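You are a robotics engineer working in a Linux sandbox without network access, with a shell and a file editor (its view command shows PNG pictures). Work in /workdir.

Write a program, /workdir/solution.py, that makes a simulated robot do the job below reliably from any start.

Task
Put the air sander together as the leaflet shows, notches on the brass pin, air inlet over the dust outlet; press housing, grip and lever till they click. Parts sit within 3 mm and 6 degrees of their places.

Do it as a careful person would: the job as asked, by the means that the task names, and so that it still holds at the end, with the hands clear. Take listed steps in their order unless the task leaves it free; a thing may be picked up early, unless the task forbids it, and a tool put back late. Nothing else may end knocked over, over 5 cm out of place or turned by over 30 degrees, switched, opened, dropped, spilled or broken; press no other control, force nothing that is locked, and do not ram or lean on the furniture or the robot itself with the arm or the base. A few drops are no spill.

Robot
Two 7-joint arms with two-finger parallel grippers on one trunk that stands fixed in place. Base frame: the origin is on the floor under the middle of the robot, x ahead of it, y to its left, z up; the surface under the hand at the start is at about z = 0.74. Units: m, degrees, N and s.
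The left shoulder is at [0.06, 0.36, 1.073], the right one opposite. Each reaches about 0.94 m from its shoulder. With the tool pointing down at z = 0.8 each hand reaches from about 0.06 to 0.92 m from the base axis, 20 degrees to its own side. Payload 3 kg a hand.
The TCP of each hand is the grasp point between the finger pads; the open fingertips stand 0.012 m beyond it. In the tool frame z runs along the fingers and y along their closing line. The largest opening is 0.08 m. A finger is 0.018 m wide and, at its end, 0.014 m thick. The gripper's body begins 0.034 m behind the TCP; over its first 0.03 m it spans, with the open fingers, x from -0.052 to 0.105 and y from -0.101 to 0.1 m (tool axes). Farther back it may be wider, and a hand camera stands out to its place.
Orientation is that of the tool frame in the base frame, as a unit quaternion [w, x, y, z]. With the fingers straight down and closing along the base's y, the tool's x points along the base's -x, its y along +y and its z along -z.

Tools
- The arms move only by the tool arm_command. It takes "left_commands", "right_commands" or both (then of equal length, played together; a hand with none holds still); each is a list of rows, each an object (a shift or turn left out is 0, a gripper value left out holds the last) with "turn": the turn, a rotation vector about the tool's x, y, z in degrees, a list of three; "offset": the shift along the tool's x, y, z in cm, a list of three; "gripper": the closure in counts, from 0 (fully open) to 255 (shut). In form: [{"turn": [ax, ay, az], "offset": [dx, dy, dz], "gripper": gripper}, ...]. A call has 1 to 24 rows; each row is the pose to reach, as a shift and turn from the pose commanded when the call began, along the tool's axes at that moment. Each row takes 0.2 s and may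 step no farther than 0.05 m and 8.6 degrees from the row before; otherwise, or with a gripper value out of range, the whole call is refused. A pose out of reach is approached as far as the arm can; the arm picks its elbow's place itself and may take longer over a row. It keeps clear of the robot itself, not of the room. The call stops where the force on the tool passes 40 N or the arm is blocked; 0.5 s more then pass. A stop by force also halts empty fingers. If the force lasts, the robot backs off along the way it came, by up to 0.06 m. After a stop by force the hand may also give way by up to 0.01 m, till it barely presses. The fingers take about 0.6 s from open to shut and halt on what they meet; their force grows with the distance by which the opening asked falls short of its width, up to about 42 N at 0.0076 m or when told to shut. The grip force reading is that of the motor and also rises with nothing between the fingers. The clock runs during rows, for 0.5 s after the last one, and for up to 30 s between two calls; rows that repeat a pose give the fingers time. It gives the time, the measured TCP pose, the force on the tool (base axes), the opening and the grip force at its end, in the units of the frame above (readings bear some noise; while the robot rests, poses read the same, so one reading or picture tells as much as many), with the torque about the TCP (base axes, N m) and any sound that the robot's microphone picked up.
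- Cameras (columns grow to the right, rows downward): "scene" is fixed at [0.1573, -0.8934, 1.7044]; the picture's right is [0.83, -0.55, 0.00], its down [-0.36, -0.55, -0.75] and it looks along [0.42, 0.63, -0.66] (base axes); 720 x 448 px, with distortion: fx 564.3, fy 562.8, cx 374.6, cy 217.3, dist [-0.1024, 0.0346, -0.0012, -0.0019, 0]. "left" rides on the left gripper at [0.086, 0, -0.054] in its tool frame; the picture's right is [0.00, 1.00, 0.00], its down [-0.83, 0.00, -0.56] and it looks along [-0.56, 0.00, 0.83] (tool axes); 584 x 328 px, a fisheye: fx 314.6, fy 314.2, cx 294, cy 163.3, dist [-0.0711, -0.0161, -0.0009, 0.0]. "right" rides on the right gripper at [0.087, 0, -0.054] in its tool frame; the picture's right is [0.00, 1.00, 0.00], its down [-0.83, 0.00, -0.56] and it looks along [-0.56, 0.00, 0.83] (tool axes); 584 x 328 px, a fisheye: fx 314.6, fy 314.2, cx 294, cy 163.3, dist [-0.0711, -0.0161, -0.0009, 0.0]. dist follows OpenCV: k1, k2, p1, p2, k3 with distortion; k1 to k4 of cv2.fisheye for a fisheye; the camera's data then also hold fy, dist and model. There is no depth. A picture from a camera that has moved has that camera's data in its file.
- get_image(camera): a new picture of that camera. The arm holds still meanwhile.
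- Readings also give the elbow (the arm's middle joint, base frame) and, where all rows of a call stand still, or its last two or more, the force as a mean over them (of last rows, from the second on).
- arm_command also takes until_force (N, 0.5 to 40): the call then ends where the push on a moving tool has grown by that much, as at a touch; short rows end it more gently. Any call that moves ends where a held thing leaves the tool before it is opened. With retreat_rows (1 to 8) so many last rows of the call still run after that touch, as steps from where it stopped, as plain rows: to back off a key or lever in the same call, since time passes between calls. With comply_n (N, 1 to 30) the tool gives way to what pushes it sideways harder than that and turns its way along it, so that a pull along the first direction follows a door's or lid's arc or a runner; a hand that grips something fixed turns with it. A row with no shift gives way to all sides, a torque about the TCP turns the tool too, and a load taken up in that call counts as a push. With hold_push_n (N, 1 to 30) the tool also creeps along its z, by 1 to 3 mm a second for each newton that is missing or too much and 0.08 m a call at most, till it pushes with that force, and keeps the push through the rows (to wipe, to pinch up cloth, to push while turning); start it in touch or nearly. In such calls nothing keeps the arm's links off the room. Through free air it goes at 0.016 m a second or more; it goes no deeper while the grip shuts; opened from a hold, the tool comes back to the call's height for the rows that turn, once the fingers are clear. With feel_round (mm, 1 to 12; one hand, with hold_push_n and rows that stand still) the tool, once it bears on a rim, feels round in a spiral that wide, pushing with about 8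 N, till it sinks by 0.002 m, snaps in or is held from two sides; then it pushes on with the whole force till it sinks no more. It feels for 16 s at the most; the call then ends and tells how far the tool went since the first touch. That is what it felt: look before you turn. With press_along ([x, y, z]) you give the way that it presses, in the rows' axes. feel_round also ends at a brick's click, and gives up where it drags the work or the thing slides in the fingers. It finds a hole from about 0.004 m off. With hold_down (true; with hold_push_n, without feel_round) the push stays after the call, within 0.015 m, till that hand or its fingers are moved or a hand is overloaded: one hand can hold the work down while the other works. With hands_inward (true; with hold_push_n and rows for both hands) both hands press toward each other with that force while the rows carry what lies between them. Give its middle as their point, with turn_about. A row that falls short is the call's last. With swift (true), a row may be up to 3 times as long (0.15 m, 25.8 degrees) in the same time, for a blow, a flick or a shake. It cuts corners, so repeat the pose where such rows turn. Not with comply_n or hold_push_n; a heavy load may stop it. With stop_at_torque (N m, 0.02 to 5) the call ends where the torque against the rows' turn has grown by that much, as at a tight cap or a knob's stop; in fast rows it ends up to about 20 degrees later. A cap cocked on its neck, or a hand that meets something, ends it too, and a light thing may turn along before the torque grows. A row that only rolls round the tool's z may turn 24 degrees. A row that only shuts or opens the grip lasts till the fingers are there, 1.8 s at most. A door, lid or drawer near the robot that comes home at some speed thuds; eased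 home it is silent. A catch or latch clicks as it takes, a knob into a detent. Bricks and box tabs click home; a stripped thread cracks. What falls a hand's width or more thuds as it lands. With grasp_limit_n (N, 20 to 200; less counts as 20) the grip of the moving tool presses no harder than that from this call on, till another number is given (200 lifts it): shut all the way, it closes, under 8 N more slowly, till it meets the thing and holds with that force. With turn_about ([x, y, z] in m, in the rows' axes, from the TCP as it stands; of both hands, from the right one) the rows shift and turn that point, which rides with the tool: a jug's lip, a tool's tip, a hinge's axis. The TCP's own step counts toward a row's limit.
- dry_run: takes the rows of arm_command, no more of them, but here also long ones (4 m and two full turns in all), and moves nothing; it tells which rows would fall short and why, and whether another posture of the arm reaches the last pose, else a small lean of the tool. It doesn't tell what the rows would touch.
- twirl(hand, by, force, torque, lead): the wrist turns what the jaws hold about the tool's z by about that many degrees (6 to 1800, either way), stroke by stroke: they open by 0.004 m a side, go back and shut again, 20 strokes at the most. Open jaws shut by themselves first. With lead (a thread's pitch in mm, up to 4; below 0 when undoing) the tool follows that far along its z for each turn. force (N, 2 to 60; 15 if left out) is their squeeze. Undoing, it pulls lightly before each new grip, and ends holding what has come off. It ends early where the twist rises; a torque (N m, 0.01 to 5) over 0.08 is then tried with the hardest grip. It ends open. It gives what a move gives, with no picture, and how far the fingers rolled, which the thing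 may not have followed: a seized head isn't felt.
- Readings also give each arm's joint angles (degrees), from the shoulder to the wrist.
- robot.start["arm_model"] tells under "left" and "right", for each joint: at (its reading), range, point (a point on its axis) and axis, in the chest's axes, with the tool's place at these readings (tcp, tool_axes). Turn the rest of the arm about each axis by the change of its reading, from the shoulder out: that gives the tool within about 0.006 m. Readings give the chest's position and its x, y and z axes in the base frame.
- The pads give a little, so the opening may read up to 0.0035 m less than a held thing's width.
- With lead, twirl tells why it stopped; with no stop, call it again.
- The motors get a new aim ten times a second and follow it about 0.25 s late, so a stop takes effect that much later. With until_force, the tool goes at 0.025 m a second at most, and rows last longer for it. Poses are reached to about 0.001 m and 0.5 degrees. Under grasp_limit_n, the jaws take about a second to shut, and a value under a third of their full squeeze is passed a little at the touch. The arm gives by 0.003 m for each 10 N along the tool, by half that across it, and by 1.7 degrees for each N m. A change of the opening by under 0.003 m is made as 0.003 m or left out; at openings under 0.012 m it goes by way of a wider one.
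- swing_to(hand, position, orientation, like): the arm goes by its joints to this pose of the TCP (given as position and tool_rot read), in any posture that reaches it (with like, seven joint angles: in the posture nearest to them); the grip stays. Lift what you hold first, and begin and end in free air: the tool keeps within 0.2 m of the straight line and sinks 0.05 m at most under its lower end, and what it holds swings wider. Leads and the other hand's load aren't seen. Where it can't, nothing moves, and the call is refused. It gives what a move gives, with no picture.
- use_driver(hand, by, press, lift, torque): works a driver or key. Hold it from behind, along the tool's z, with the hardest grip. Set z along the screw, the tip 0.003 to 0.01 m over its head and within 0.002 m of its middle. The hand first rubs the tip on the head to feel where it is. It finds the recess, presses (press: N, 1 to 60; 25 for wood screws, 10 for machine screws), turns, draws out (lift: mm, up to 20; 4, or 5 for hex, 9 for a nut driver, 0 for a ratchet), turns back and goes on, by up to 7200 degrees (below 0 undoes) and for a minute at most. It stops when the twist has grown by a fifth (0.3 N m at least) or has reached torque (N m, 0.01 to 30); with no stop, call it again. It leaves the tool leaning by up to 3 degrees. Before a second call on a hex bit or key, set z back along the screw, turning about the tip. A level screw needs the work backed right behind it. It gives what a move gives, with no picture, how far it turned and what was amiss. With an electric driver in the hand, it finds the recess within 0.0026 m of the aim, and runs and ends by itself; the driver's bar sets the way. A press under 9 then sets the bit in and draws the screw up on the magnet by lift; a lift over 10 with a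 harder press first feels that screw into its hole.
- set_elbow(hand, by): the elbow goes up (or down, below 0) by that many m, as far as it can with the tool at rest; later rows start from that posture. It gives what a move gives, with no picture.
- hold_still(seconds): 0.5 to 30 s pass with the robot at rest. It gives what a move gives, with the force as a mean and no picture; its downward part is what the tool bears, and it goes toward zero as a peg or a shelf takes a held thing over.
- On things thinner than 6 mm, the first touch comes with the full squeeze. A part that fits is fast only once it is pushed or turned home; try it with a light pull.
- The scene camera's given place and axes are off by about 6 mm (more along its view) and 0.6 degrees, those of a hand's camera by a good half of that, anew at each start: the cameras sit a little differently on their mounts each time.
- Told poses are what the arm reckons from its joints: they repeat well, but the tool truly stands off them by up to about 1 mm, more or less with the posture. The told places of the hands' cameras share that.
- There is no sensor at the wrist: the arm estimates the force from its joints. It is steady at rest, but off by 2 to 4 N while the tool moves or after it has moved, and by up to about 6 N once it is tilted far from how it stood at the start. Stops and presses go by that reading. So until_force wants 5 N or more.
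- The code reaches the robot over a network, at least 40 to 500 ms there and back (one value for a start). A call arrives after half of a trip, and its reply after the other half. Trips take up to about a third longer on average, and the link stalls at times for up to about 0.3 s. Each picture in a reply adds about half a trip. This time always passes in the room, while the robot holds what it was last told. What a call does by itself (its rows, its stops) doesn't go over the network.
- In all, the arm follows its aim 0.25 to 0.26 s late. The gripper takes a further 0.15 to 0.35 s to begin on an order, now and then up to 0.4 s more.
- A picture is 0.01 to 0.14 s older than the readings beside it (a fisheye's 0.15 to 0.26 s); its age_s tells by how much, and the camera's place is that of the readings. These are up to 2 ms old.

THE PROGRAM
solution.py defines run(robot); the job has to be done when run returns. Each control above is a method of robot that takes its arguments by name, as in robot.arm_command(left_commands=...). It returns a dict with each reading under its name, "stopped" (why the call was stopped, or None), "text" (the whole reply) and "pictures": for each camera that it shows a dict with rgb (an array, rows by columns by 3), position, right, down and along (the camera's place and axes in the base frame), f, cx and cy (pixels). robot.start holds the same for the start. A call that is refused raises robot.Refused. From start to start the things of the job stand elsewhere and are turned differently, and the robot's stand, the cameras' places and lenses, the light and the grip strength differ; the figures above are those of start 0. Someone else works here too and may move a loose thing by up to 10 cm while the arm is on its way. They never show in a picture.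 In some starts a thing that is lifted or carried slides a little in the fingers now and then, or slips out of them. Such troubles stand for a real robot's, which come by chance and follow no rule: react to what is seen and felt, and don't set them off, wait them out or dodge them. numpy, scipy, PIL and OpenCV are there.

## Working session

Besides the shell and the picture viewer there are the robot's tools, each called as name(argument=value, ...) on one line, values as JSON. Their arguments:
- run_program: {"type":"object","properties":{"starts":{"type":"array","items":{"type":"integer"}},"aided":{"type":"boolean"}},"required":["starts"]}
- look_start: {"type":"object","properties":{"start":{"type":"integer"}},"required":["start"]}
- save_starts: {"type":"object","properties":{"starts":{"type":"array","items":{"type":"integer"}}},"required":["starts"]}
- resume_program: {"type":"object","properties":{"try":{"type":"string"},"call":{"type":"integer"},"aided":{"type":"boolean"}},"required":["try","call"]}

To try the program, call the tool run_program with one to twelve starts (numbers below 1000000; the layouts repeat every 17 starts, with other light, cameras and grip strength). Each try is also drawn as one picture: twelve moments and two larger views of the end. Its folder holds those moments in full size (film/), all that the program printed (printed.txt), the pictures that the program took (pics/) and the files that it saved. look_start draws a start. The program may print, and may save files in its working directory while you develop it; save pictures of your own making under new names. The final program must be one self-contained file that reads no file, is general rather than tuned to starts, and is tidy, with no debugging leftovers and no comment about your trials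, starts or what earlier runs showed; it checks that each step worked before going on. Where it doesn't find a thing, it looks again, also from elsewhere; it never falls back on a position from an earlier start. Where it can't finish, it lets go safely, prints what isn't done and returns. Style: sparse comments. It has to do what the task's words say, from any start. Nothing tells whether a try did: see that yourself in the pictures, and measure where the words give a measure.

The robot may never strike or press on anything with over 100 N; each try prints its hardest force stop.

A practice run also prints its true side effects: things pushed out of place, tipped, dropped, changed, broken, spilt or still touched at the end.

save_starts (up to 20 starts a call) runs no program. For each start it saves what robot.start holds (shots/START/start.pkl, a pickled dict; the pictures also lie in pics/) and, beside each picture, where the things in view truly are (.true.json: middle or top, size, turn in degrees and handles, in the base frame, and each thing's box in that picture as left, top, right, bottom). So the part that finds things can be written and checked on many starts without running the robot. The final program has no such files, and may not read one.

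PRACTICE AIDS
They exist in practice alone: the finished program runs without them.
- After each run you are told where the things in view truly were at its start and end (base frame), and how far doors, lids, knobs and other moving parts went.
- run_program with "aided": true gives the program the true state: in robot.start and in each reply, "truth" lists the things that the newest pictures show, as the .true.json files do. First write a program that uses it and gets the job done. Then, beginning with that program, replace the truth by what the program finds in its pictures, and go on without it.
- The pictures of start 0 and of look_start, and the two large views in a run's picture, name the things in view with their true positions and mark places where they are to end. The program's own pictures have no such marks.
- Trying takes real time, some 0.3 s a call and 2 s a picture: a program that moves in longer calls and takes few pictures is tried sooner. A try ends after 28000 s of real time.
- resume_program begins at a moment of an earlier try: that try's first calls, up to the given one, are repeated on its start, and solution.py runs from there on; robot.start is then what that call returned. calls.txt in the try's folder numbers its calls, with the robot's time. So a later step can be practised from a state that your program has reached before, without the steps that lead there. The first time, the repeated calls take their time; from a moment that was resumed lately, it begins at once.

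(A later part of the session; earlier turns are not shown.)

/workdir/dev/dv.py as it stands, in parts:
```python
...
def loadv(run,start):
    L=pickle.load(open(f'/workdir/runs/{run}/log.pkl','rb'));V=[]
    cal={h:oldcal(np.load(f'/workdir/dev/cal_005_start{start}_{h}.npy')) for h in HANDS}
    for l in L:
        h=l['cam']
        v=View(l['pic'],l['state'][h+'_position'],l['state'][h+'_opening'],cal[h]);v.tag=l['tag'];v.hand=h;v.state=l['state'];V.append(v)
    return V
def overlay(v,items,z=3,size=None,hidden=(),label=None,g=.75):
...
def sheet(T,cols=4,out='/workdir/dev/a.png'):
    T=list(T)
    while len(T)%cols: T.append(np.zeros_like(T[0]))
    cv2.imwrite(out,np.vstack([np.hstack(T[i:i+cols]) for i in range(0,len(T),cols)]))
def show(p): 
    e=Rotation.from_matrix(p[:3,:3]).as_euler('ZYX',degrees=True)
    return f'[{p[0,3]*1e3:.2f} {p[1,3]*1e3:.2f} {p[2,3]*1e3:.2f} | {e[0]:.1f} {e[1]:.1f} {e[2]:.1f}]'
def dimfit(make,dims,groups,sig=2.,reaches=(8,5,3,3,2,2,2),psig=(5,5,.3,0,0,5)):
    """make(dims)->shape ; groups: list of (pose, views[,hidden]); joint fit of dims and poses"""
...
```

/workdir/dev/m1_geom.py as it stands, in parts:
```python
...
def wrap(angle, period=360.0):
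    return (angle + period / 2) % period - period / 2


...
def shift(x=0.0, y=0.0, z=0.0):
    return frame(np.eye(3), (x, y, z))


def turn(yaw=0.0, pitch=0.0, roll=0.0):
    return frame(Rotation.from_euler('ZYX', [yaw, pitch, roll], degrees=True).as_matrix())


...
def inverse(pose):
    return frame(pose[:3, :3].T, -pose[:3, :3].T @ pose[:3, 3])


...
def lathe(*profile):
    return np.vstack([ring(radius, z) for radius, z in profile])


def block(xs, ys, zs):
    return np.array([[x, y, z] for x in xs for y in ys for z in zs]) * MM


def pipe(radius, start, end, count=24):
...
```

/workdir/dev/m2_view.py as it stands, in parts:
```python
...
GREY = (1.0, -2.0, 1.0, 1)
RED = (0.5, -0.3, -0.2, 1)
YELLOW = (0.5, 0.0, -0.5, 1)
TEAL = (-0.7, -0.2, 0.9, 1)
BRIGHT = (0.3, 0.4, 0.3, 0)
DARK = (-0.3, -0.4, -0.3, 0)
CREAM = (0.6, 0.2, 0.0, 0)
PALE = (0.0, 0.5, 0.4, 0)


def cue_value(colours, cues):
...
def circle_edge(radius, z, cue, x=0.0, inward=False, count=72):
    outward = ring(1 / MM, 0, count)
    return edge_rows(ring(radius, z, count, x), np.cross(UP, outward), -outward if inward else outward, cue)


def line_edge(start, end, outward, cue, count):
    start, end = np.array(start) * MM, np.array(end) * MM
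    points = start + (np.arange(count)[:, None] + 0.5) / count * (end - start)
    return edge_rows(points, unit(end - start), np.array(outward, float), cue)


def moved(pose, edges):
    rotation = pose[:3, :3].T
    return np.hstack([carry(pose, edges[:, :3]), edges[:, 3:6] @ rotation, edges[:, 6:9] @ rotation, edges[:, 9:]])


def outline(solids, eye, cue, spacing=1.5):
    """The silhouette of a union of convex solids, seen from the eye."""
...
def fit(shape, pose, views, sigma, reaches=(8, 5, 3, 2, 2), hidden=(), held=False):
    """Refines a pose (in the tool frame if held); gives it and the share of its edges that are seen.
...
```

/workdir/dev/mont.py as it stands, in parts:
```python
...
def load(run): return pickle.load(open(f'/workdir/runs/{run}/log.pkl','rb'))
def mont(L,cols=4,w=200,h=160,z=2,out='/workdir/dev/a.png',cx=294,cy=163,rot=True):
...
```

View /workdir/start0/pics/000_scene.png

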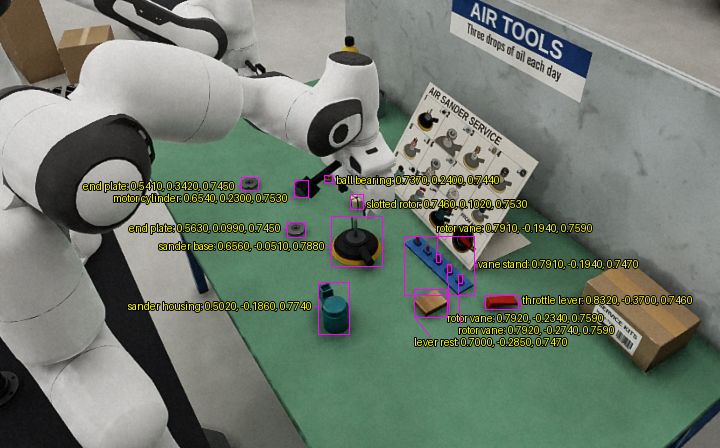

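```bash
cd /workdir; cat dev/mont.py dev/ex2.py dev/ex3.py dev/ex4.py dev/b2.py; cat shots/0/pics/*left*.true.json | head -c 3000; ls shots/0 shots/0/pics
```

```text
import pickle,cv2,numpy as np,sys
def load(run): return pickle.load(open(f'/workdir/runs/{run}/log.pkl','rb'))
def mont(L,cols=4,w=200,h=160,z=2,out='/workdir/dev/a.png',cx=294,cy=163,rot=True):
    T=[]
    for l in L:
        im=l['pic']['rgb'][...,::-1]
        im=im[max(0,cy-h//2):cy+h//2,cx-w//2:cx+w//2]
        if rot: im=cv2.rotate(im,cv2.ROTATE_180)
        im=cv2.resize(im,None,fx=z,fy=z,interpolation=cv2.INTER_CUBIC)
        cv2.putText(im,str(l['tag']),(4,14),0,.5,(0,255,255),1)
        T.append(im)
    while len(T)%cols: T.append(np.zeros_like(T[0]))
    cv2.imwrite(out,np.vstack([np.hstack(T[i:i+cols]) for i in range(0,len(T),cols)]))
def run(robot):
    b=Bot(robot)
    T={}
    for t in robot.start['truth']['things'] if isinstance(robot.start['truth'],dict) else robot.start['truth']:
        T.setdefault(t['name'],[]).append(t)
    print(robot.start['truth'])
    def views(h,name,c,ds,vs):
        for yaw,pitch in vs:
            p,R=b.aim(h,c,ds,yaw,pitch)
            p0,_=b.pose(h)
            b.move(h,[p0[0],p0[1],max(p0[2],.93)])
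            b.move(h,[p[0],p[1],max(p[2],.93)],R)
            o=b.move(h,p,R)
            b.cmd(h,[{}]*2)
            b.shot(h,name)
    b.move('right',[.5,-.45,1.05],down())
    V=[(0,34),(0,0),(-90,0),(90,0)]
    for n in ('end plate','motor cylinder','slotted rotor','ball bearing','palm grip'):
        t=T[n][0]
        views('left',n,t['centre'],.14,V)
    b.move('left',[.5,.45,1.05],down())
    t=T['sander base'][0]
    views('right','base',np.array(t['centre'])+[0,0,.01],.18,V)
    t=T['sander housing'][0]
    views('right','housing',np.array(t['centre'])+[0,0,.01],.17,V)
    for n in ('throttle lever','lever rest'):
        views('right',n,T[n][0]['centre'],.14,V)
    views('right','vane',T['rotor vane'][3]['centre'],.14,V)
    b.save()
def run(robot):
    b=Bot(robot); T=truth(robot.start)
    t=T['sander base'][0]; c=np.array(t['centre'])-Rz(t['yaw'])@[.0115,0,0]; c[2]=.78
    rng=np.random.default_rng(1)
    for h in PARK: b.move(h,PARK[h],down())
    for h in ('left','right'):
        sg=1 if h=='right' else -1
        for yaw,z,dx,dy,pitch in [(0,.87,0,0,0),(0,1.0,0,0,0),(0,.9,.0,.08,0),(0,.9,0,-.08,0),(0,.9,-.06,0,0),(-70,.87,0,0,0),(-70,.95,.03,.03,0),(70,.87,0,0,0),(70,.95,.03,-.03,0),(140,.87,0,0,0),(140,.95,0,0,0),(200,.88,0,0,0),(0,.88,-.04,0,-25),(90,.88,-.04,0,-25),(90,.88,.03,0,20),(0,.87,0,0,0)]:
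            R=down(sg*yaw,pitch); p=c+Rz(sg*yaw)@[dx,dy,0]; p[2]=z
            if b.go(h,p,R,z=.87): b.shot(h,'base')
        if h=='left':
            o=b.shot(h,'base'); print(b.log[-1]['img'])
            for d in ([.0002,0,0],[.0002,0,0],[.0005,0,0],[-.0005,0,0],[-.0002,0,0],[0,.0002,0],[0,.0005,0],[0,-.0005,0],[0,-.0002,0],[0,0,.0003],[0,0,-.0003],[0,0,0],[0,0,0]):
                o=b.cmd(h,[{'offset':[x*100 for x in d]}]); print(d,o[h+'_position'],o[h+'_tool_rot'],o[h+'_force'])
                b.shot(h,'small')
        b.go(h,PARK[h],down(),z=1.)
    b.save()
def run(robot):
    b=Bot(robot); T=truth(robot.start)
    for h in PARK: b.move(h,PARK[h],down())
    def show(h,name,c,R,wopen,w,dz):
        o='left' if h=='right' else 'right'; sg=1 if o=='right' else -1
        b.grip(h,wopen)
        b.go(h,np.array(c)+[0,0,.05],R); b.shot(h,name+' above')
        b.move(h,c,R); b.shot(h,name+' open')
        r=b.grip(h,0,3); print(name,r[h+'_opening'],r[h+'_finger_force'],r[h+'_force'],r[h+'_position'],c)
        b.shot(h,name+' shut')
        S=np.array([.5,sg*.12,1.0])
        b.go(h,S,down(0),z=.95); b.shot(h,name+' held')
        for yaw,pitch,ty in ((0,-56,0),(0,-100,0),(sg*90,-56,0),(sg*90,-100,0)):
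            b.move(h,S,down(yaw))
            p,Q=b.aim(S+[0,0,-dz],.19,sg*75,pitch)
            if b.move(o,p,Q): b.shot(o,name+' side')
        b.move(o,b.pose(o)[0]+[0,-sg*.15,.08],down(sg*30,-20))
        b.go(h,np.array(c)+[0,0,.001],R,z=.95)
        b.grip(h,wopen,2)
        b.go(h,np.array(c)+[0,0,.2],down())
        b.move(h,PARK[h],down())
    t=T['end plate'][1]; show('left','plate',t['centre'][:2]+[.754],down(t['yaw']),.07,0,.009)
    t=T['palm grip'][0]; show('left','grip',t['centre'][:2]+[.756],down(0),.08,0,.009)
    t=T['slotted rotor'][0]; show('left','rotor',t['centre'][:2]+[.765],down(0),.06,0,.012)
    t=T['throttle lever'][0]; show('right','lever',np.array(t['centre'][:2]+[.756])+Rz(t['yaw'])@[.015,0,0],down(t['yaw'],-14),.05,0,.005)
    t=T['rotor vane'][-2]; show('right','vane',t['centre'][:2]+[.775],down(t['yaw']+180),.02,0,.015)
    t=T['sander housing'][0]; show('right','housing',np.array(t['centre'][:2]+[.788])-Rz(t['yaw'])@[.0285,0,0],down(t['yaw']),.08,0,.02)
    b.save()
from v0 import *
import sys
YE=(1,0,-1)
for run,c0,yaw in (('005_start0',[.656,-.051],-99),('005_start3',[.507,.096],-49),('005_start9',[.531,-.077],-85)):
  L0=load(run)
  c0=np.array(c0)-(Rz(yaw)@[.0115,0,0])[:2]
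  for h in('left','right'):
    L=[l for l in L0 if l['cam']==h and l['tag']=='base']
    for told in (False,True):
        Vs=[V(l,told) for l in L]
        x=np.r_[np.zeros(6),c0,.7405,.0625,.778,.024,.75,.057]
        W=[YE,(.4,.3,.3),(-.6,-.4,0)]
        def C(x,j): return circ([x[6],x[7],x[8+2*j]],x[9+2*j],120)
        for it,rng in enumerate((14,10,6,4,2,2)):
            obs=[]
            for i,v in enumerate(Vs):
                v.cal=x[:6]
                for j in range(3 if it>1 else 1):
                    P,N=C(x,j);e,n,b=edges(v,P,N,W[j],rng)
                    ok=(b>.4*np.percentile(b,70))&(e[:,1]>3)&(e[:,1]<324)
                    if j!=1:
                        d=v.pose()[0]-P; ok&=((d*N).sum(1)/d[:,2]>-.25)&(abs(wrap(np.degrees(np.arctan2(N[:,1],N[:,0]))-yaw))>30)
                    obs.append((j,i,e,n,ok))
            x0=x.copy()
            def res(x,parts=False):
                r=[(((Vs[i].proj(C(x,j)[0],x[:6])-e)*n).sum(1))[ok] for j,i,e,n,ok in obs]
                return r if parts else np.concatenate(r+[x[:3]/.003*.5,x[3:6]/.006*.5,(x[8:]-x0[8:])*(1e3 if it>1 else 1e6)])
            r=least_squares(res,x,loss='cauchy',f_scale=.4 if it>1 else 2,x_scale=1e-3);x=r.x
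        print(run,h,'told',told,'cal',(x[:3]*1000).round(2),np.degrees(x[3:6]).round(2),'med %.3f'%np.median(abs(r.fun)),((x[6:8]-c0)*1000).round(2),(x[8:]*1000).round(2))
        # per-view shifts
        out=[]
        for i,v in enumerate(Vs):
            def r1(d):
                y=x.copy();y[6:8]+=d[:2];y[8::2]+=d[2]
                return np.concatenate([(((v.proj(C(y,j)[0],x[:6])-e)*n).sum(1))[ok] for j,ii,e,n,ok in obs if ii==i])
            out.append(least_squares(r1,np.zeros(3),loss='cauchy',f_scale=.4,x_scale=1e-3).x*1000)
        print('   per view std',np.std(out,0).round(2))
        if not told:
            np.save(f'cal_{run}_{h}.npy',x)
            if run[-1]=='3': print(np.round(out,2).T)
{"time_s": 0.0, "things": [{"name": "sander base", "centre": [0.656, -0.051, 0.788], "size": [0.148, 0.125, 0.097], "yaw": -99.0, "tilt": 0, "foot_top_z": [0.74, 0.837], "box": [41, 100, 120, 184]}, {"name": "end plate", "centre": [0.563, 0.099, 0.745], "size": [0.048, 0.048, 0.01], "yaw": -100.0, "tilt": 0, "foot_top_z": [0.74, 0.75], "box": [126, 51, 168, 95]}, {"name": "end plate", "centre": [0.541, 0.342, 0.745], "size": [0.048, 0.048, 0.01], "yaw": 62.0, "tilt": 0, "foot_top_z": [0.74, 0.75], "box": [330, 24, 378, 69]}, {"name": "motor cylinder", "centre": [0.654, 0.23, 0.753], "size": [0.048, 0.048, 0.026], "yaw": -79.0, "tilt": 0, "foot_top_z": [0.74, 0.766], "box": [233, 117, 276, 162]}, {"name": "slotted rotor", "centre": [0.746, 0.102, 0.753], "size": [0.034, 0.034, 0.026], "yaw": -36.0, "tilt": 0, "foot_top_z": [0.74, 0.766], "box": [160, 182, 186, 212]}, {"name": "rotor vane", "centre": [0.789, -0.114, 0.759], "size": [0.01, 0.003, 0.025], "yaw": -89.0, "tilt": 0, "foot_top_z": [0.746, 0.771], "box": [73, 208, 82, 217]}, {"name": "rotor vane", "centre": [0.79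, -0.154, 0.759], "size": [0.01, 0.003, 0.025], "yaw": -89.0, "tilt": 0, "foot_top_z": [0.746, 0.771], "box": [61, 207, 69, 216]}, {"name": "rotor vane", "centre": [0.791, -0.194, 0.759], "size": [0.01, 0.003, 0.025], "yaw": -89.0, "tilt": 0, "foot_top_z": [0.746, 0.771], "box": [49, 206, 57, 214]}, {"name": "rotor vane", "centre": [0.792, -0.234, 0.759], "size": [0.01, 0.003, 0.025], "yaw": -89.0, "tilt": 0, "foot_top_z": [0.746, 0.771], "box": [39, 204, 47, 213]}, {"name": "rotor vane", "centre": [0.792, -0.274, 0.759], "size": [0.01, 0.003, 0.025], "yaw": -89.0, "tilt": 0, "foot_top_z": [0.746, 0.771], "box": [30, 204, 37, 211]}, {"name": "ball bearing", "centre": [0.737, 0.24, 0.744], "size": [0.024, 0.024, 0.009], "yaw": 42.0, "tilt": 0, "foot_top_z": [0.74, 0.749], "box": [258, 180, 276, 197]}, {"name": "sander housing", "centre": [0.502, -0.186, 0.774], "size": [0.115, 0.058, 0.068], "yaw": 83.0, "tilt": 0, "foot_top_z": [0.74, 0.808], "box": [-16, 44, 29, 104]}, {"name": "palm grip", "centre": [0.802, 0.321, 0.749], "size": [0.059, 0.059, 0.018], "yaw": 60.0, "tilt": 0, "foot_top_z": [0.74, 0.758], "box": [304, 205, 345, 240]}, {"name": "throttle lever", "centre": [0.832, -0.37, 0.746], "size": [0.07, 0.026, 0.023], "yaw": 162.0, "tilt": 14, "foot_top_z": [0.726, 0.766], "box": [16, 199, 32, 224]}, {"name": "lever rest", "centre": [0.7, -0.285, 0.747], "size": [0.044, 0.06, 0.014], "yaw": -90.0, "tilt": 0, "foot_top_z": [0.74, 0.754], "box": [9, 152, 30, 181]}, {"name": "vane stand", "centre": [0.791, -0.194, 0.747], "size": [0.203, 0.048, 0.015], "yaw": -89.0, "tilt": 0, "foot_top_z": [0.74, 0.755], "box": [28, 189, 95, 220]}]}shots/0:
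pics
start.pkl

shots/0/pics:
000_left.json
000_left.png
000_left.true.json
000_right.json
000_right.png
000_right.true.json
000_scene.json
000_scene.png
000_scene.true.json
```

```bash
cd /workdir/dev; python3 -c "
from mont import *
L=load('004_start0')
mont([L[i] for i in (0,1,4,5,8,9,12,13,16,17,20,21,22,23,24,25,28,29,36,37)],cols=5,w=220,h=200,z=1.6)
"
```

```text
(no output)
```

View /workdir/dev/a.png

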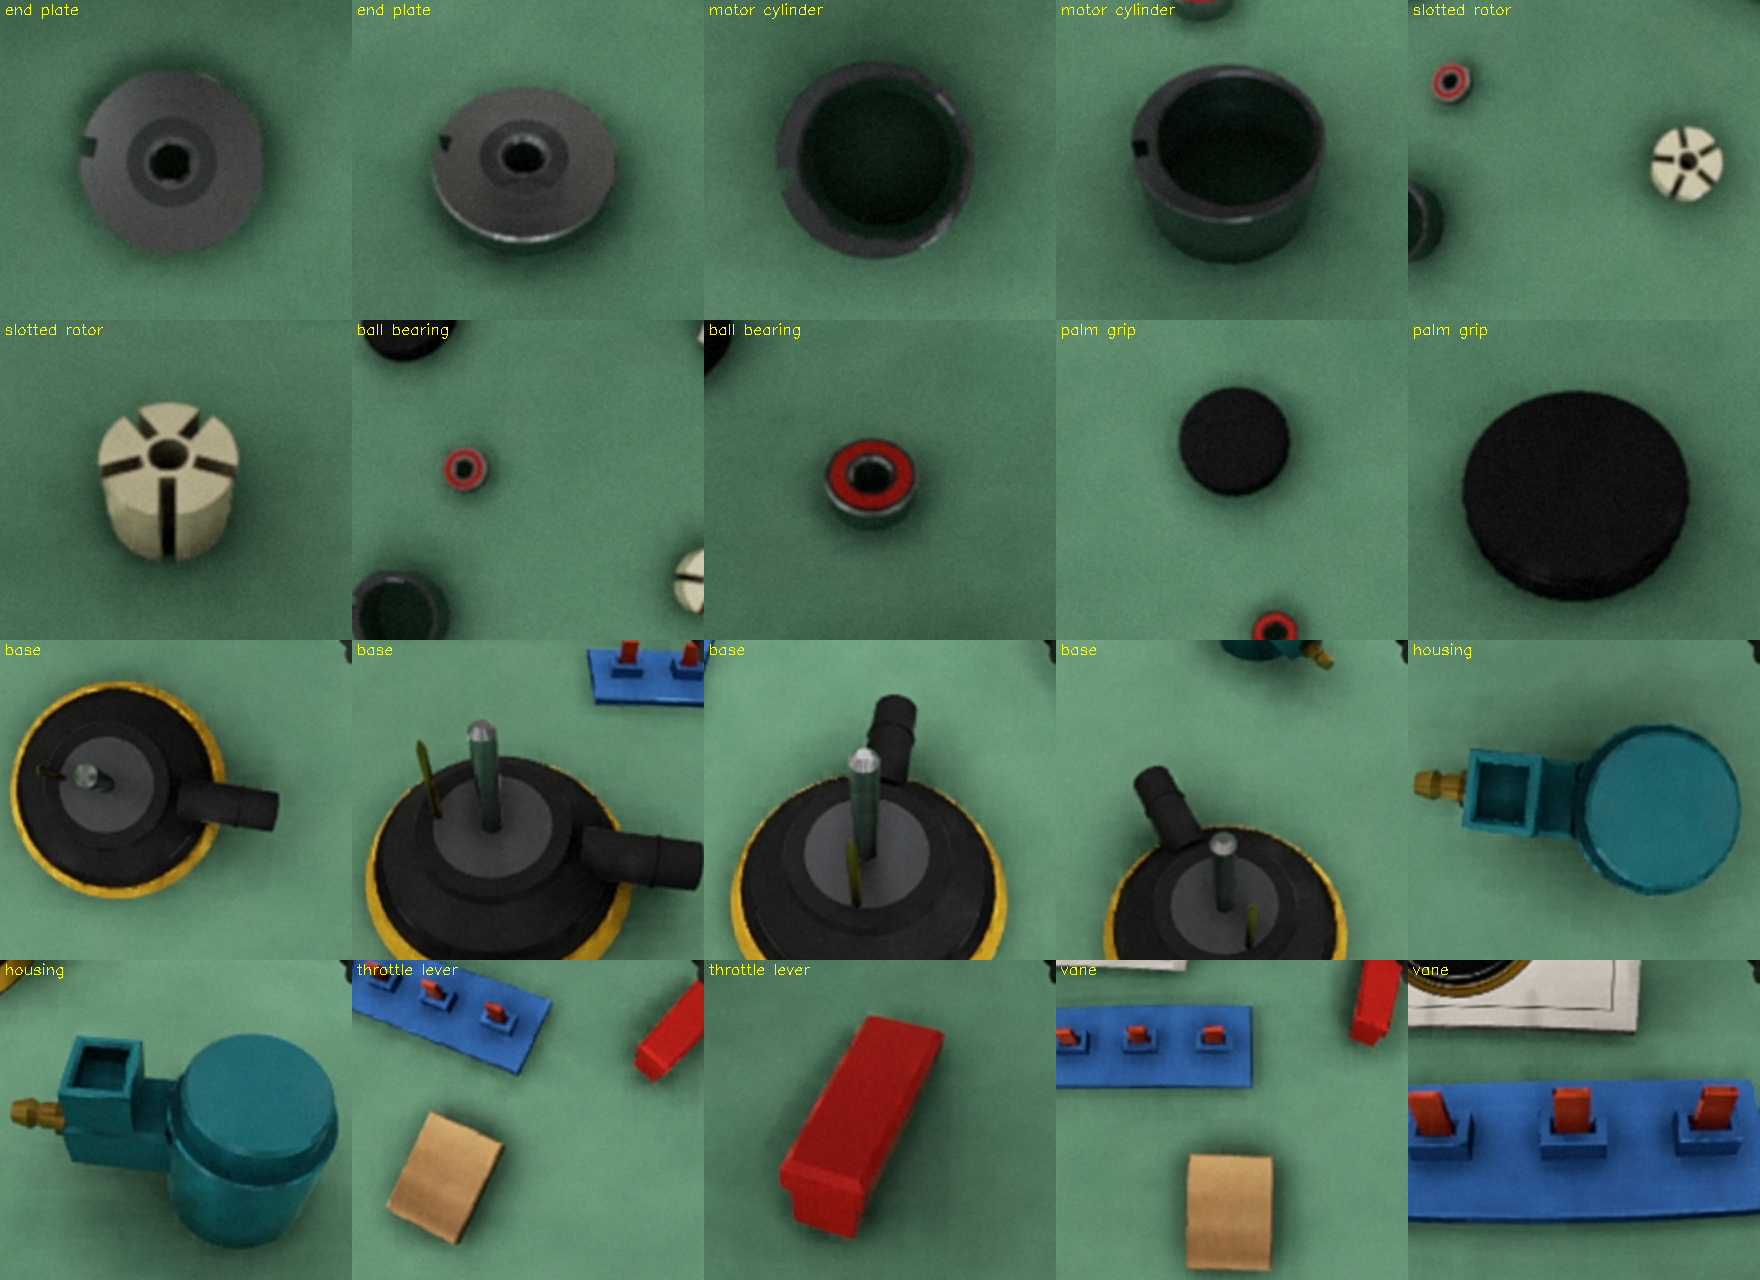

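```bash
cd /workdir/dev; cat ex5.py; cat > g5.py <<'EOF'
from dv import *
def at(x,y,yaw,z=.74): return shift(x,y,z)@turn(yaw)
def mk(d):
    def f(eye):
        yellow=circle_edge(d['ry'],d['zy'],YELLOW,count=120)
        rim=circle_edge(d['rr'],d['zr'],(-.6,-.4,0,0),count=120)
        E=[]
        for e in (yellow,rim):
            to=eye-e[:,:3]
            E.append(e[((to*e[:,6:9]).sum(1)>-.2*to[:,2])&(e[:,6]<.85)])
        E.append(circle_edge(d['rs'],40,BRIGHT))
        o=outline([pipe(d['ro'],(40,0,d['zo']),(d['xo'],0,d['zo']+d['dz']))],eye,DARK)
        E.append(o[o[:,0]>.068])
        p=outline([lathe((d['rp'],42),(d['rp'],d['hp']-3),(.4,d['hp']))+[-d['xp']*MM,0,0]],eye,YELLOW)
        E.append(p[p[:,2]>.046])
        return np.vstack(E)
    return f
d=dict(ry=62.5,zy=1.6,rr=54.9,zr=12.3,rs=23.6,ro=10,zo=24,xo=86,dz=0,rp=1.5,hp=86,xp=22)
G=[]
for s,c,yaw in((0,[.656,-.051],-99),(3,[.507,.096],-49),(9,[.531,-.077],-85)):
    V=[v for v in loadv(f'005_start{s}',s) if v.tag=='base']
    for h in HANDS:
        x=np.load(f'cal_005_start{s}_{h}.npy')
        G.append((at(x[6],x[7],yaw),[v for v in V if v.hand==h][:15]))
sh,P=dimfit(mk,d,G,sig=3,reaches=(6,5,3,3,2,2))
T=[overlay(v,[(sh,p)],None) for p,g in zip(P,G) for v in g[1][0:15:5]][:12]
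sheet(T)
EOF
time python3 g5.py
```

```text
def run(robot):
    b=Bot(robot); h='right'
    np.set_printoptions(suppress=True,linewidth=200)
    b.move('left',PARK['left'],down())
    P=np.array([.6,-.03,.92]); R=down(30)
    b.move(h,P,R)
    b.cmd(h,[{}]*5)
    rng=np.random.default_rng(0)
    cur=[np.zeros(3)]
    p0=b.pose(h)[0]; print('first',(p0-P)*1000)
    def path(pts,**k):
        rows=[{'offset':[float(a) for a in R.T@(np.array(q)-cur[0])*.1]} for q in pts]
        o=b.cmd(h,rows,**k); cur[0]=np.array(pts[-1],float)
        return (np.array(o[h+'_position'])-P)*1000-cur[0]
    def rep(name,E): E=np.array(E); print(name,'mean',E.mean(0).round(2),'std',E.std(0).round(2),'\n',E.round(1).T)
    for amp in (1,3,10):
        rep(f'jump{amp}',[path([rng.normal(size=3)*amp]) for i in range(10)])
    rep('jump3+hold',[path([rng.normal(size=3)*3]*8) for i in range(10)])
    E=[]
    for i in range(10):
        q=np.r_[rng.normal(size=2),0]; path([q+[0,0,8]]); E.append(path([q+[0,0,z] for z in (6,4,2,0)]))
    rep('descend8',E)
    path([[0,0,20]])
    rep('steps2',[path([[0,0,z]]) for z in range(18,-2,-2)])
    path([[0,0,20]])
    rep('steps slow',[path([[0,0,z+1.5],[0,0,z+1],[0,0,z+.5],[0,0,z]]) for z in range(18,-2,-2)])
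    E=[]
    for i in range(10):
        q=np.r_[rng.normal(size=2),0]; E.append(path([q+a*np.array([np.cos(k*1.57),np.sin(k*1.57),0]) for k,a in enumerate((3,2.6,2.2,1.8,1.5,1.2,1,.8,.6,.4,.2,0))]))
    rep('spiral',E)
    path([[0,0,0]])
    rep('ramp y',[path([[0,y,0]]) for y in np.arange(.2,4.1,.2)])
    rep('ramp y back',[path([[0,y,0]]) for y in np.arange(3.8,-.1,-.2)])
    E=[]
    for i in range(6):
        q=np.r_[rng.normal(size=2),0]; path([q+[0,0,8]]); E.append(path([q+[0,0,z] for z in (6,4,2,0)],until_force=6))
    rep('descend8 until',E)
    E=[]
    for i in range(6):
        q=np.r_[rng.normal(size=2)*3,0]; path([q]); o=robot.hold_still(seconds=3); E.append((np.array(o[h+'_position'])-P)*1000-cur[0])
    rep('hold_still',E)
    print(o['text'])
    b.save()
{'ry': 62.48, 'zy': 1.85, 'rr': 54.84, 'zr': 12.34, 'rs': 23.56, 'ro': 10.29, 'zo': 27.6, 'xo': 85.88, 'dz': -0.14, 'rp': 1.61, 'hp': 85.38, 'xp': 22.03} med 0.26
   [657.34 -39.56 739.69 | -99.1 0.0 -0.0]
   [657.60 -39.97 739.91 | -99.2 -0.0 -0.0]
   [498.79 104.66 739.90 | -49.3 -0.0 -0.0]
   [498.05 105.08 740.12 | -49.2 0.0 -0.0]
   [529.78 -64.74 739.85 | -84.7 0.0 0.0]
   [529.63 -65.13 740.06 | -84.9 0.0 -0.0]
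real	0m26.137s
user	0m26.210s
sys	0m0.647s
```

View /workdir/dev/a.png

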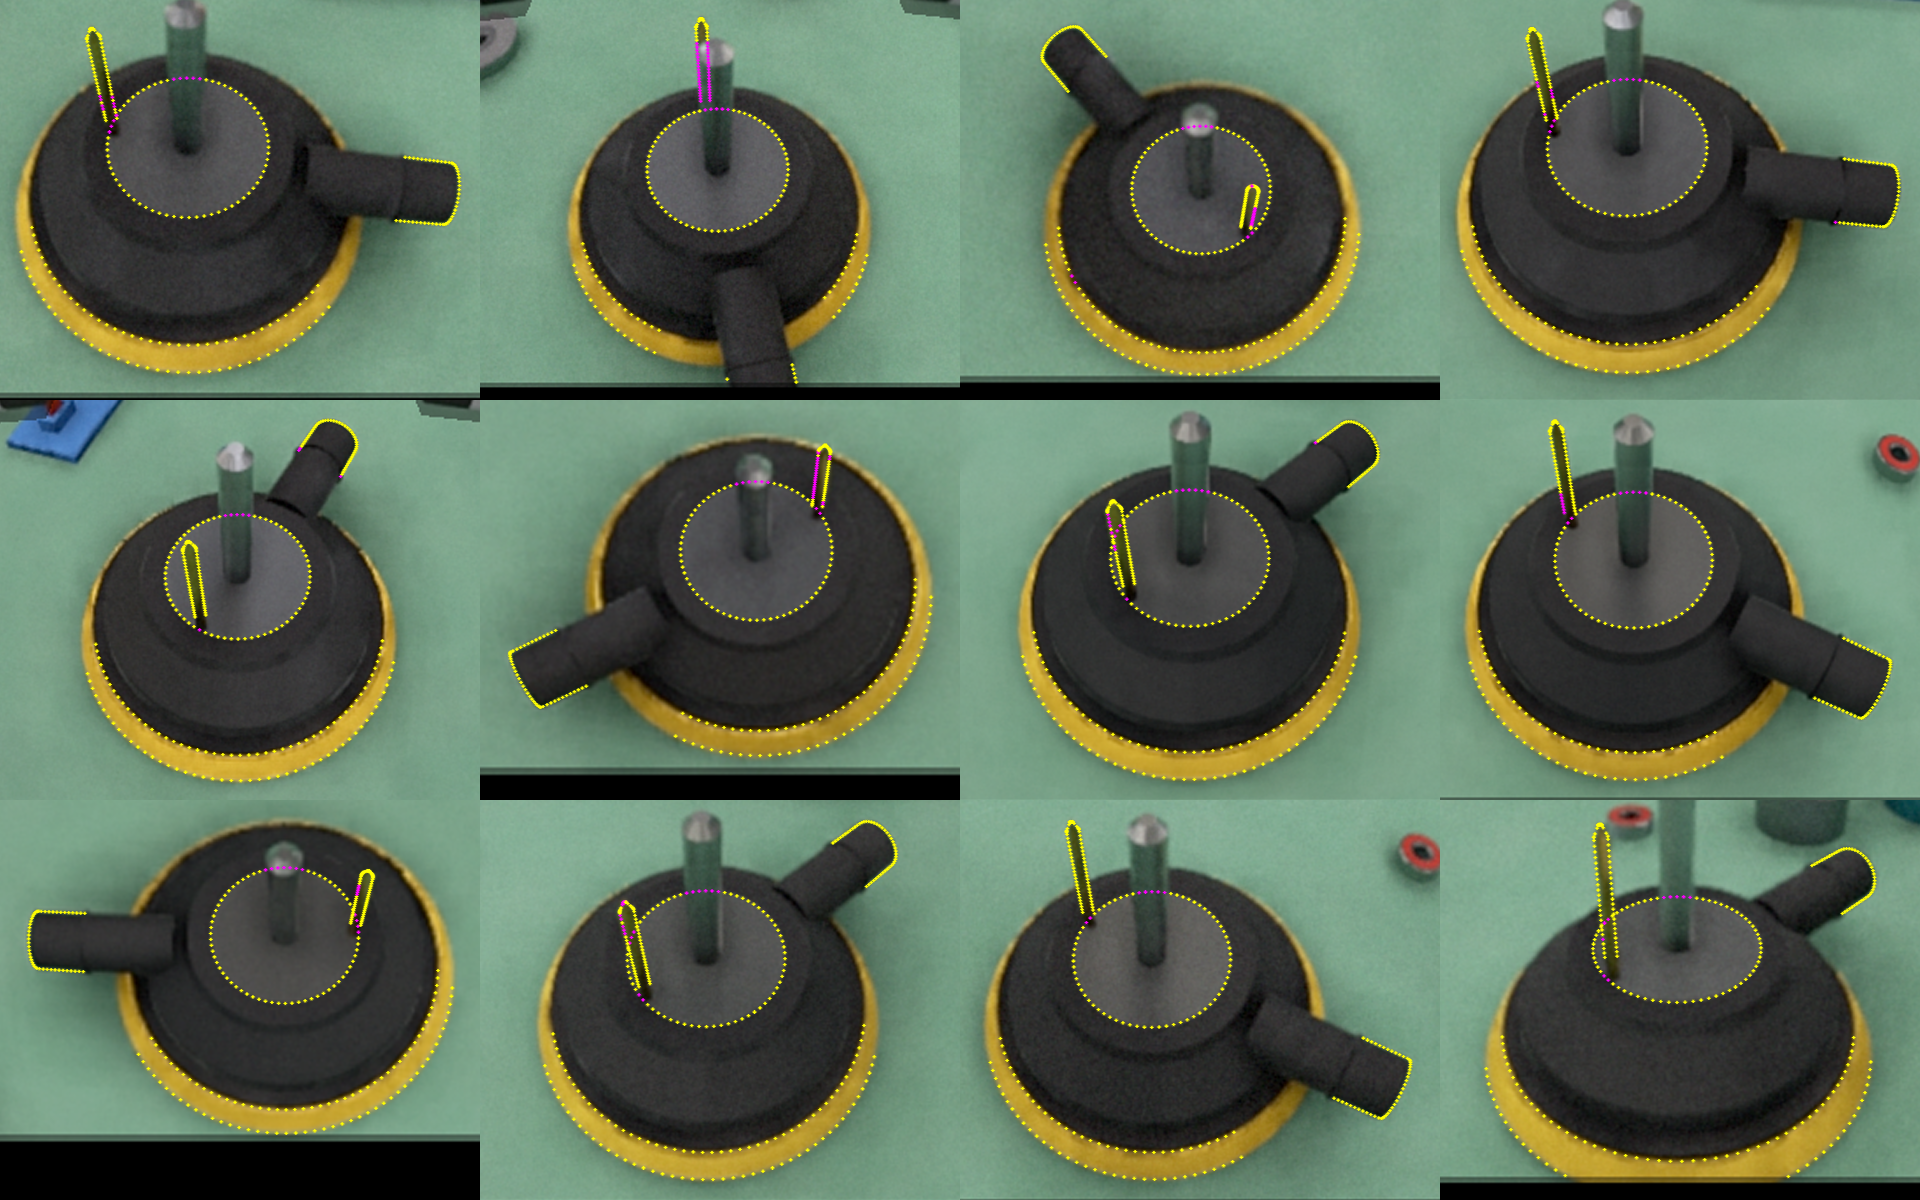

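```bash
cd /workdir/dev; cat > m3_parts.py <<'EOF'

# ---------------------------------------------------------------- the parts
# Sizes are in mm. A part's frame has its origin on its axis at its underside; x points
# away from the notch, along the dust outlet or air inlet, and to the lever's plug end.

PIN_TOP = 85.5
SHAFT_TOP = 97.0
SLOT_YAWS = (0, 72, -72, 144, -144)

OUTLET = pipe(10.3, (40, 0, 27.6), (85.9, 0, 27.6))
PIN = lathe((1.6, 42), (1.6, PIN_TOP - 3), (0.4, PIN_TOP)) - (22 * MM, 0, 0)
SHAFT = lathe((4.2, 40), (4.2, SHAFT_TOP))
NIPPLE = pipe(6, (60, 0, 39), (86, 0, 39))


def lever_slab(z, inset=0.0):
    ends = ((-62 + inset, 12.9 - inset), (7.8 - inset, 10.2 - inset))
    return np.array([[x, side * half, z] for x, half in ends for side in (-1, 1)]) * MM


SOLIDS = {
    'base': [lathe((62.5, 0), (55, 13), (45, 28), (33, 40)), OUTLET, SHAFT, PIN],
    'plate': [lathe((24, 0), (24, 10))],
    'rotor': [lathe((17, 0), (17, 25.5))],
    'cylinder': [lathe((24, 0), (24, 26))],
    'vane': [block((-4.9, 4.9), (-1.4, 1.4), (0, 25))],
    'bearing': [lathe((12, 0), (12, 9))],
    'housing': [lathe((28.8, 0), (28.8, 54)), lathe((24.7, 50), (24.7, 63), (23.5, 64.7)),
                block((25, 62), (-13.1, 13.1), (28.3, 48)), block((38.2, 60.1), (-11.9, 11.9), (45, 68)), NIPPLE],
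    'grip': [lathe((29.5, 1), (29.5, 12), (28.5, 14.4), (25, 18))],
    'lever': [np.vstack([lever_slab(13.8), lever_slab(19.3), lever_slab(22.2, 2.7)]),
              block((-7.1, 7.1), (-8, 8), (0, 16))],
}


def near_side(edges, eye, slack=0.2):
    towards = eye - edges[:, :3]
    return edges[(towards * edges[:, 6:9]).sum(1) > -slack * towards[:, 2]]


def base_edges(eye):
    skirt = np.vstack([circle_edge(62.5, 1.8, YELLOW, count=120), circle_edge(54.85, 12.3, NOT_YELLOW, count=120)])
    outlet = outline([OUTLET], eye, DARK)
    return np.vstack([near_side(skirt[skirt[:, 6] < 0.85], eye), outlet[outlet[:, 0] > 68 * MM]])


def bare_base_edges(eye):
    return np.vstack([base_edges(eye), circle_edge(23.55, 40, BRIGHT)])


def notch_edges(z):
    return np.vstack([line_edge((-23.3, side * 2.4, z), (-20.2, side * 2.4, z), (0, -side, 0), STEEL, 4)
                      for side in (-1, 1)] + [line_edge((-19.7, -1.6, z), (-19.7, 1.6, z), (-1, 0, 0), STEEL, 3)])


def rim_edges(z):
    rim = circle_edge(23.9, z, GREY)
    return rim[rim[:, 6] > -0.985]


def plate_edges(eye):
    return np.vstack([rim_edges(9.3), notch_edges(10), circle_edge(11.4, 10, DARK, count=24)])


def cylinder_edges(eye):
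    return np.vstack([rim_edges(25.5), notch_edges(26), circle_edge(19.6, 25.5, STEEL, x=1.9, inward=True)])


def slot_edges(z=25.5):
    sides = np.vstack([line_edge((7.8, side * 1.75, z), (16, side * 1.75, z), (0, -side, 0), CREAM, 7)
                       for side in (-1, 1)])
    return np.vstack([moved(turn(yaw), sides) for yaw in SLOT_YAWS])


def rotor_edges(eye):
    rim = circle_edge(17, 25.5, CREAM, count=60)
    return np.vstack([rim[np.abs(wrap(np.arange(60) * 6.0, 72)) > 10], slot_edges()])


def bearing_edges(eye):
    return np.vstack([circle_edge(10.2, 9, RED, count=36), circle_edge(6.75, 9, RED, inward=True, count=24)])


def vane_edges(eye):
    return outline(SOLIDS['vane'], eye, RED, spacing=1.0)


def standing_vane_edges(eye):
    edges = vane_edges(eye)
    return edges[edges[:, 2] > 12 * MM]


def socket_edges():
    corners = [(41.6, -8.5), (56.6, -8.5), (56.6, 8.5), (41.6, 8.5)]
    inward = [(0, 1, 0), (-1, 0, 0), (0, -1, 0), (1, 0, 0)]
    return np.vstack([line_edge((*corners[k], 68), (*corners[k - 3], 68), inward[k], PALE, 10)[1:-1]
                      for k in range(4)])


def housing_edges(eye):
    edges = outline(SOLIDS['housing'], eye, TEAL)
    return np.vstack([edges[edges[:, 0] < 62.5 * MM], socket_edges()])


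def grip_edges(eye):
    return outline(SOLIDS['grip'], eye, DARK)


def lever_edges(eye):
    return outline(SOLIDS['lever'], eye, RED)


EDGES = {'base': base_edges, 'plate': plate_edges, 'rotor': rotor_edges, 'cylinder': cylinder_edges,
         'vane': vane_edges, 'bearing': bearing_edges, 'housing': housing_edges, 'grip': grip_edges,
         'lever': lever_edges}
EOF
python3 - <<'EOF'
s=open('/workdir/dev/m2_view.py').read()
s=s.replace("CREAM = (0.6, 0.2, 0.0, 0)\n","CREAM = (0.6, 0.2, 0.0, 0)\nNOT_YELLOW = (-0.6, -0.4, 0.0, 0)\nSTEEL = (1.2, -0.9, 0.8, 0)\n")
open('/workdir/dev/m2_view.py','w').write(s)
EOF
cat > g6.py <<'EOF'
from dv import *
A=loadv('004_start0',0);B=loadv('006_start3',3)
def at(x,y,yaw,z=.74): return shift(x,y,z)@turn(yaw)
def mk_h(d):
    S=[lathe((d['r'],0),(d['r'],d['h'])),lathe((d['rc'],50),(d['rc'],d['hc']),(d['rt'],d['ht'])),block((25,d['ax']),(-d['ay'],d['ay']),(d['az0'],d['az1'])),block((d['sx0'],d['sx1']),(-d['sy'],d['sy']),(45,d['sz']))]
    def f(eye):
        e=outline(S+[NIPPLE],eye,TEAL)
        corners = [(d['ix0'], -d['iy']), (d['ix1'], -d['iy']), (d['ix1'], d['iy']), (d['ix0'], d['iy'])]
        inward = [(0, 1, 0), (-1, 0, 0), (0, -1, 0), (1, 0, 0)]
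        so=[line_edge((*corners[k], d['sz']), (*corners[k - 3], d['sz']), inward[k], PALE, 10)[1:-1] for k in range(4)]
        return np.vstack([e[e[:,0]<(d['ax']+.5)*MM]]+so)
    return f
d=dict(r=28.8,h=54,rc=24.7,hc=63,rt=23.5,ht=64.7,ax=62,ay=13.1,az0=28.3,az1=48,sx0=38.2,sx1=60.1,sy=11.9,sz=68,ix0=41.6,ix1=56.6,iy=8.5)
G=[(at(.4987,-.2146,83),A[24:28]),(at(.6716,-.039,-4),B[40:42])]
sh,P=dimfit(mk_h,d,G,sig=1)
T=[overlay(v,[(sh,p)],None,size=(360,300)) for p,g in zip(P,G) for v in g[1][:4]][:5]
def mk_v(d):
    def f(eye):
        e=outline([block((-d['l'],d['l']),(-d['t'],d['t']),(0,25))],eye,RED,1.);return e[e[:,2]>.012]
    return f
G=[(at(.792,-.234,-89,.746),A[36:40]),(at(.791,-.194,-89,.746),A[36:40]),(at(.792,-.274,-89,.746),A[36:40])]
sh,P=dimfit(mk_v,dict(l=4.9,t=1.4),G,psig=(2,2,1,2,2,3),reaches=(4,3,2,2,2))
T+=[overlay(v,[(sh,p) for p in P[:1]],6,size=(360,300)) for v in A[36:39]]
for k,i,p in (('plate',0,at(.563,.099,-100)),('cylinder',4,at(.654,.23,-79)),('rotor',8,at(.746,.102,-36)),('bearing',12,at(.737,.24,0)),('grip',16,at(.802,.321,0))):
    q,s=fit(EDGES[k],p,A[i:i+4],(3,3,.5,0,0,10));print(k,show(q),s)
    for v in A[i:i+4]:
        q1,s=fit(EDGES[k],q,[v],(3,3,0,0,0,10),reaches=(3,2,2));print('    ',show(inverse(q)@q1),round(s,2))
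    if k in('plate','cylinder'):T+=[overlay(v,[(EDGES[k],q)],None,size=(360,300)) for v in A[i+1:i+3]]
sheet(T)
EOF
time python3 g6.py
```

```text
{'r': 28.27, 'h': 53.06, 'rc': 25.82, 'hc': 60.93, 'rt': 23.22, 'ht': 64.89, 'ax': 62.38, 'ay': 13.14, 'az0': 28.71, 'az1': 48.15, 'sx0': 38.25, 'sx1': 60.51, 'sy': 12.07, 'sz': 67.62, 'ix0': 41.92, 'ix1': 56.71, 'iy': 8.31} med 0.4
   [498.61 -214.71 739.70 | 83.4 -0.0 0.0]
   [670.63 -37.59 739.60 | -4.0 0.0 0.0]
{'l': 4.81, 't': 1.51} med 0.21
   [792.04 -232.83 746.75 | -89.9 0.6 0.5]
   [790.89 -192.81 746.72 | -91.1 -0.1 -0.3]
   [793.02 -273.17 746.53 | -90.1 0.3 0.6]
plate [562.84 99.58 739.76 | -100.6 0.0 0.0] 0.9591346153846154
     [0.21 0.15 0.00 | 0.2 0.0 0.0] 0.9
     [-0.16 -0.13 0.00 | -0.8 0.0 0.0] 0.96
     [-0.10 -0.07 0.00 | 0.1 0.0 0.0] 1.0
     [0.01 0.01 0.00 | 0.1 0.0 0.0] 1.0
cylinder [653.67 230.38 739.37 | -78.8 0.0 0.0] 0.8470394736842105
     [-0.01 0.05 0.00 | 0.1 0.0 0.0] 0.8
     [-0.10 -0.15 0.00 | -1.3 0.0 0.0] 0.95
     [-0.04 0.01 0.00 | 0.4 0.0 0.0] 0.88
     [0.24 0.13 0.00 | 0.6 0.0 0.0] 0.83
rotor [746.03 101.98 739.67 | -36.1 0.0 0.0] 0.9608695652173913
     [-0.06 -0.30 0.00 | -0.0 0.0 0.0] 0.92
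     [0.31 -0.04 0.00 | 0.0 0.0 0.0] 0.98
     [-0.25 0.13 0.00 | 0.1 0.0 0.0] 0.99
     [-0.01 0.02 0.00 | -0.2 0.0 0.0] 1.0
bearing [736.84 240.30 740.02 | 0.1 0.0 0.0] 0.8375
     [-0.26 -0.33 0.00 | 0.0 0.0 0.0] 0.68
     [0.19 -0.22 0.00 | -0.0 0.0 0.0] 0.77
     [-0.09 0.25 0.00 | 0.1 0.0 0.0] 1.0
     [0.11 0.15 0.00 | 0.0 0.0 0.0] 0.95
grip [801.40 321.41 740.06 | 0.6 0.0 0.0] 0.993127147766323
     [-0.40 -0.15 0.00 | 2.9 0.0 0.0] 1.0
     [-0.05 -0.07 0.00 | 0.2 0.0 0.0] 0.99
     [0.07 0.09 0.00 | -0.5 0.0 0.0] 0.99
     [0.10 0.04 0.00 | 0.5 0.0 0.0] 1.0
real	0m6.356s
user	0m6.821s
sys	0m0.415s
```

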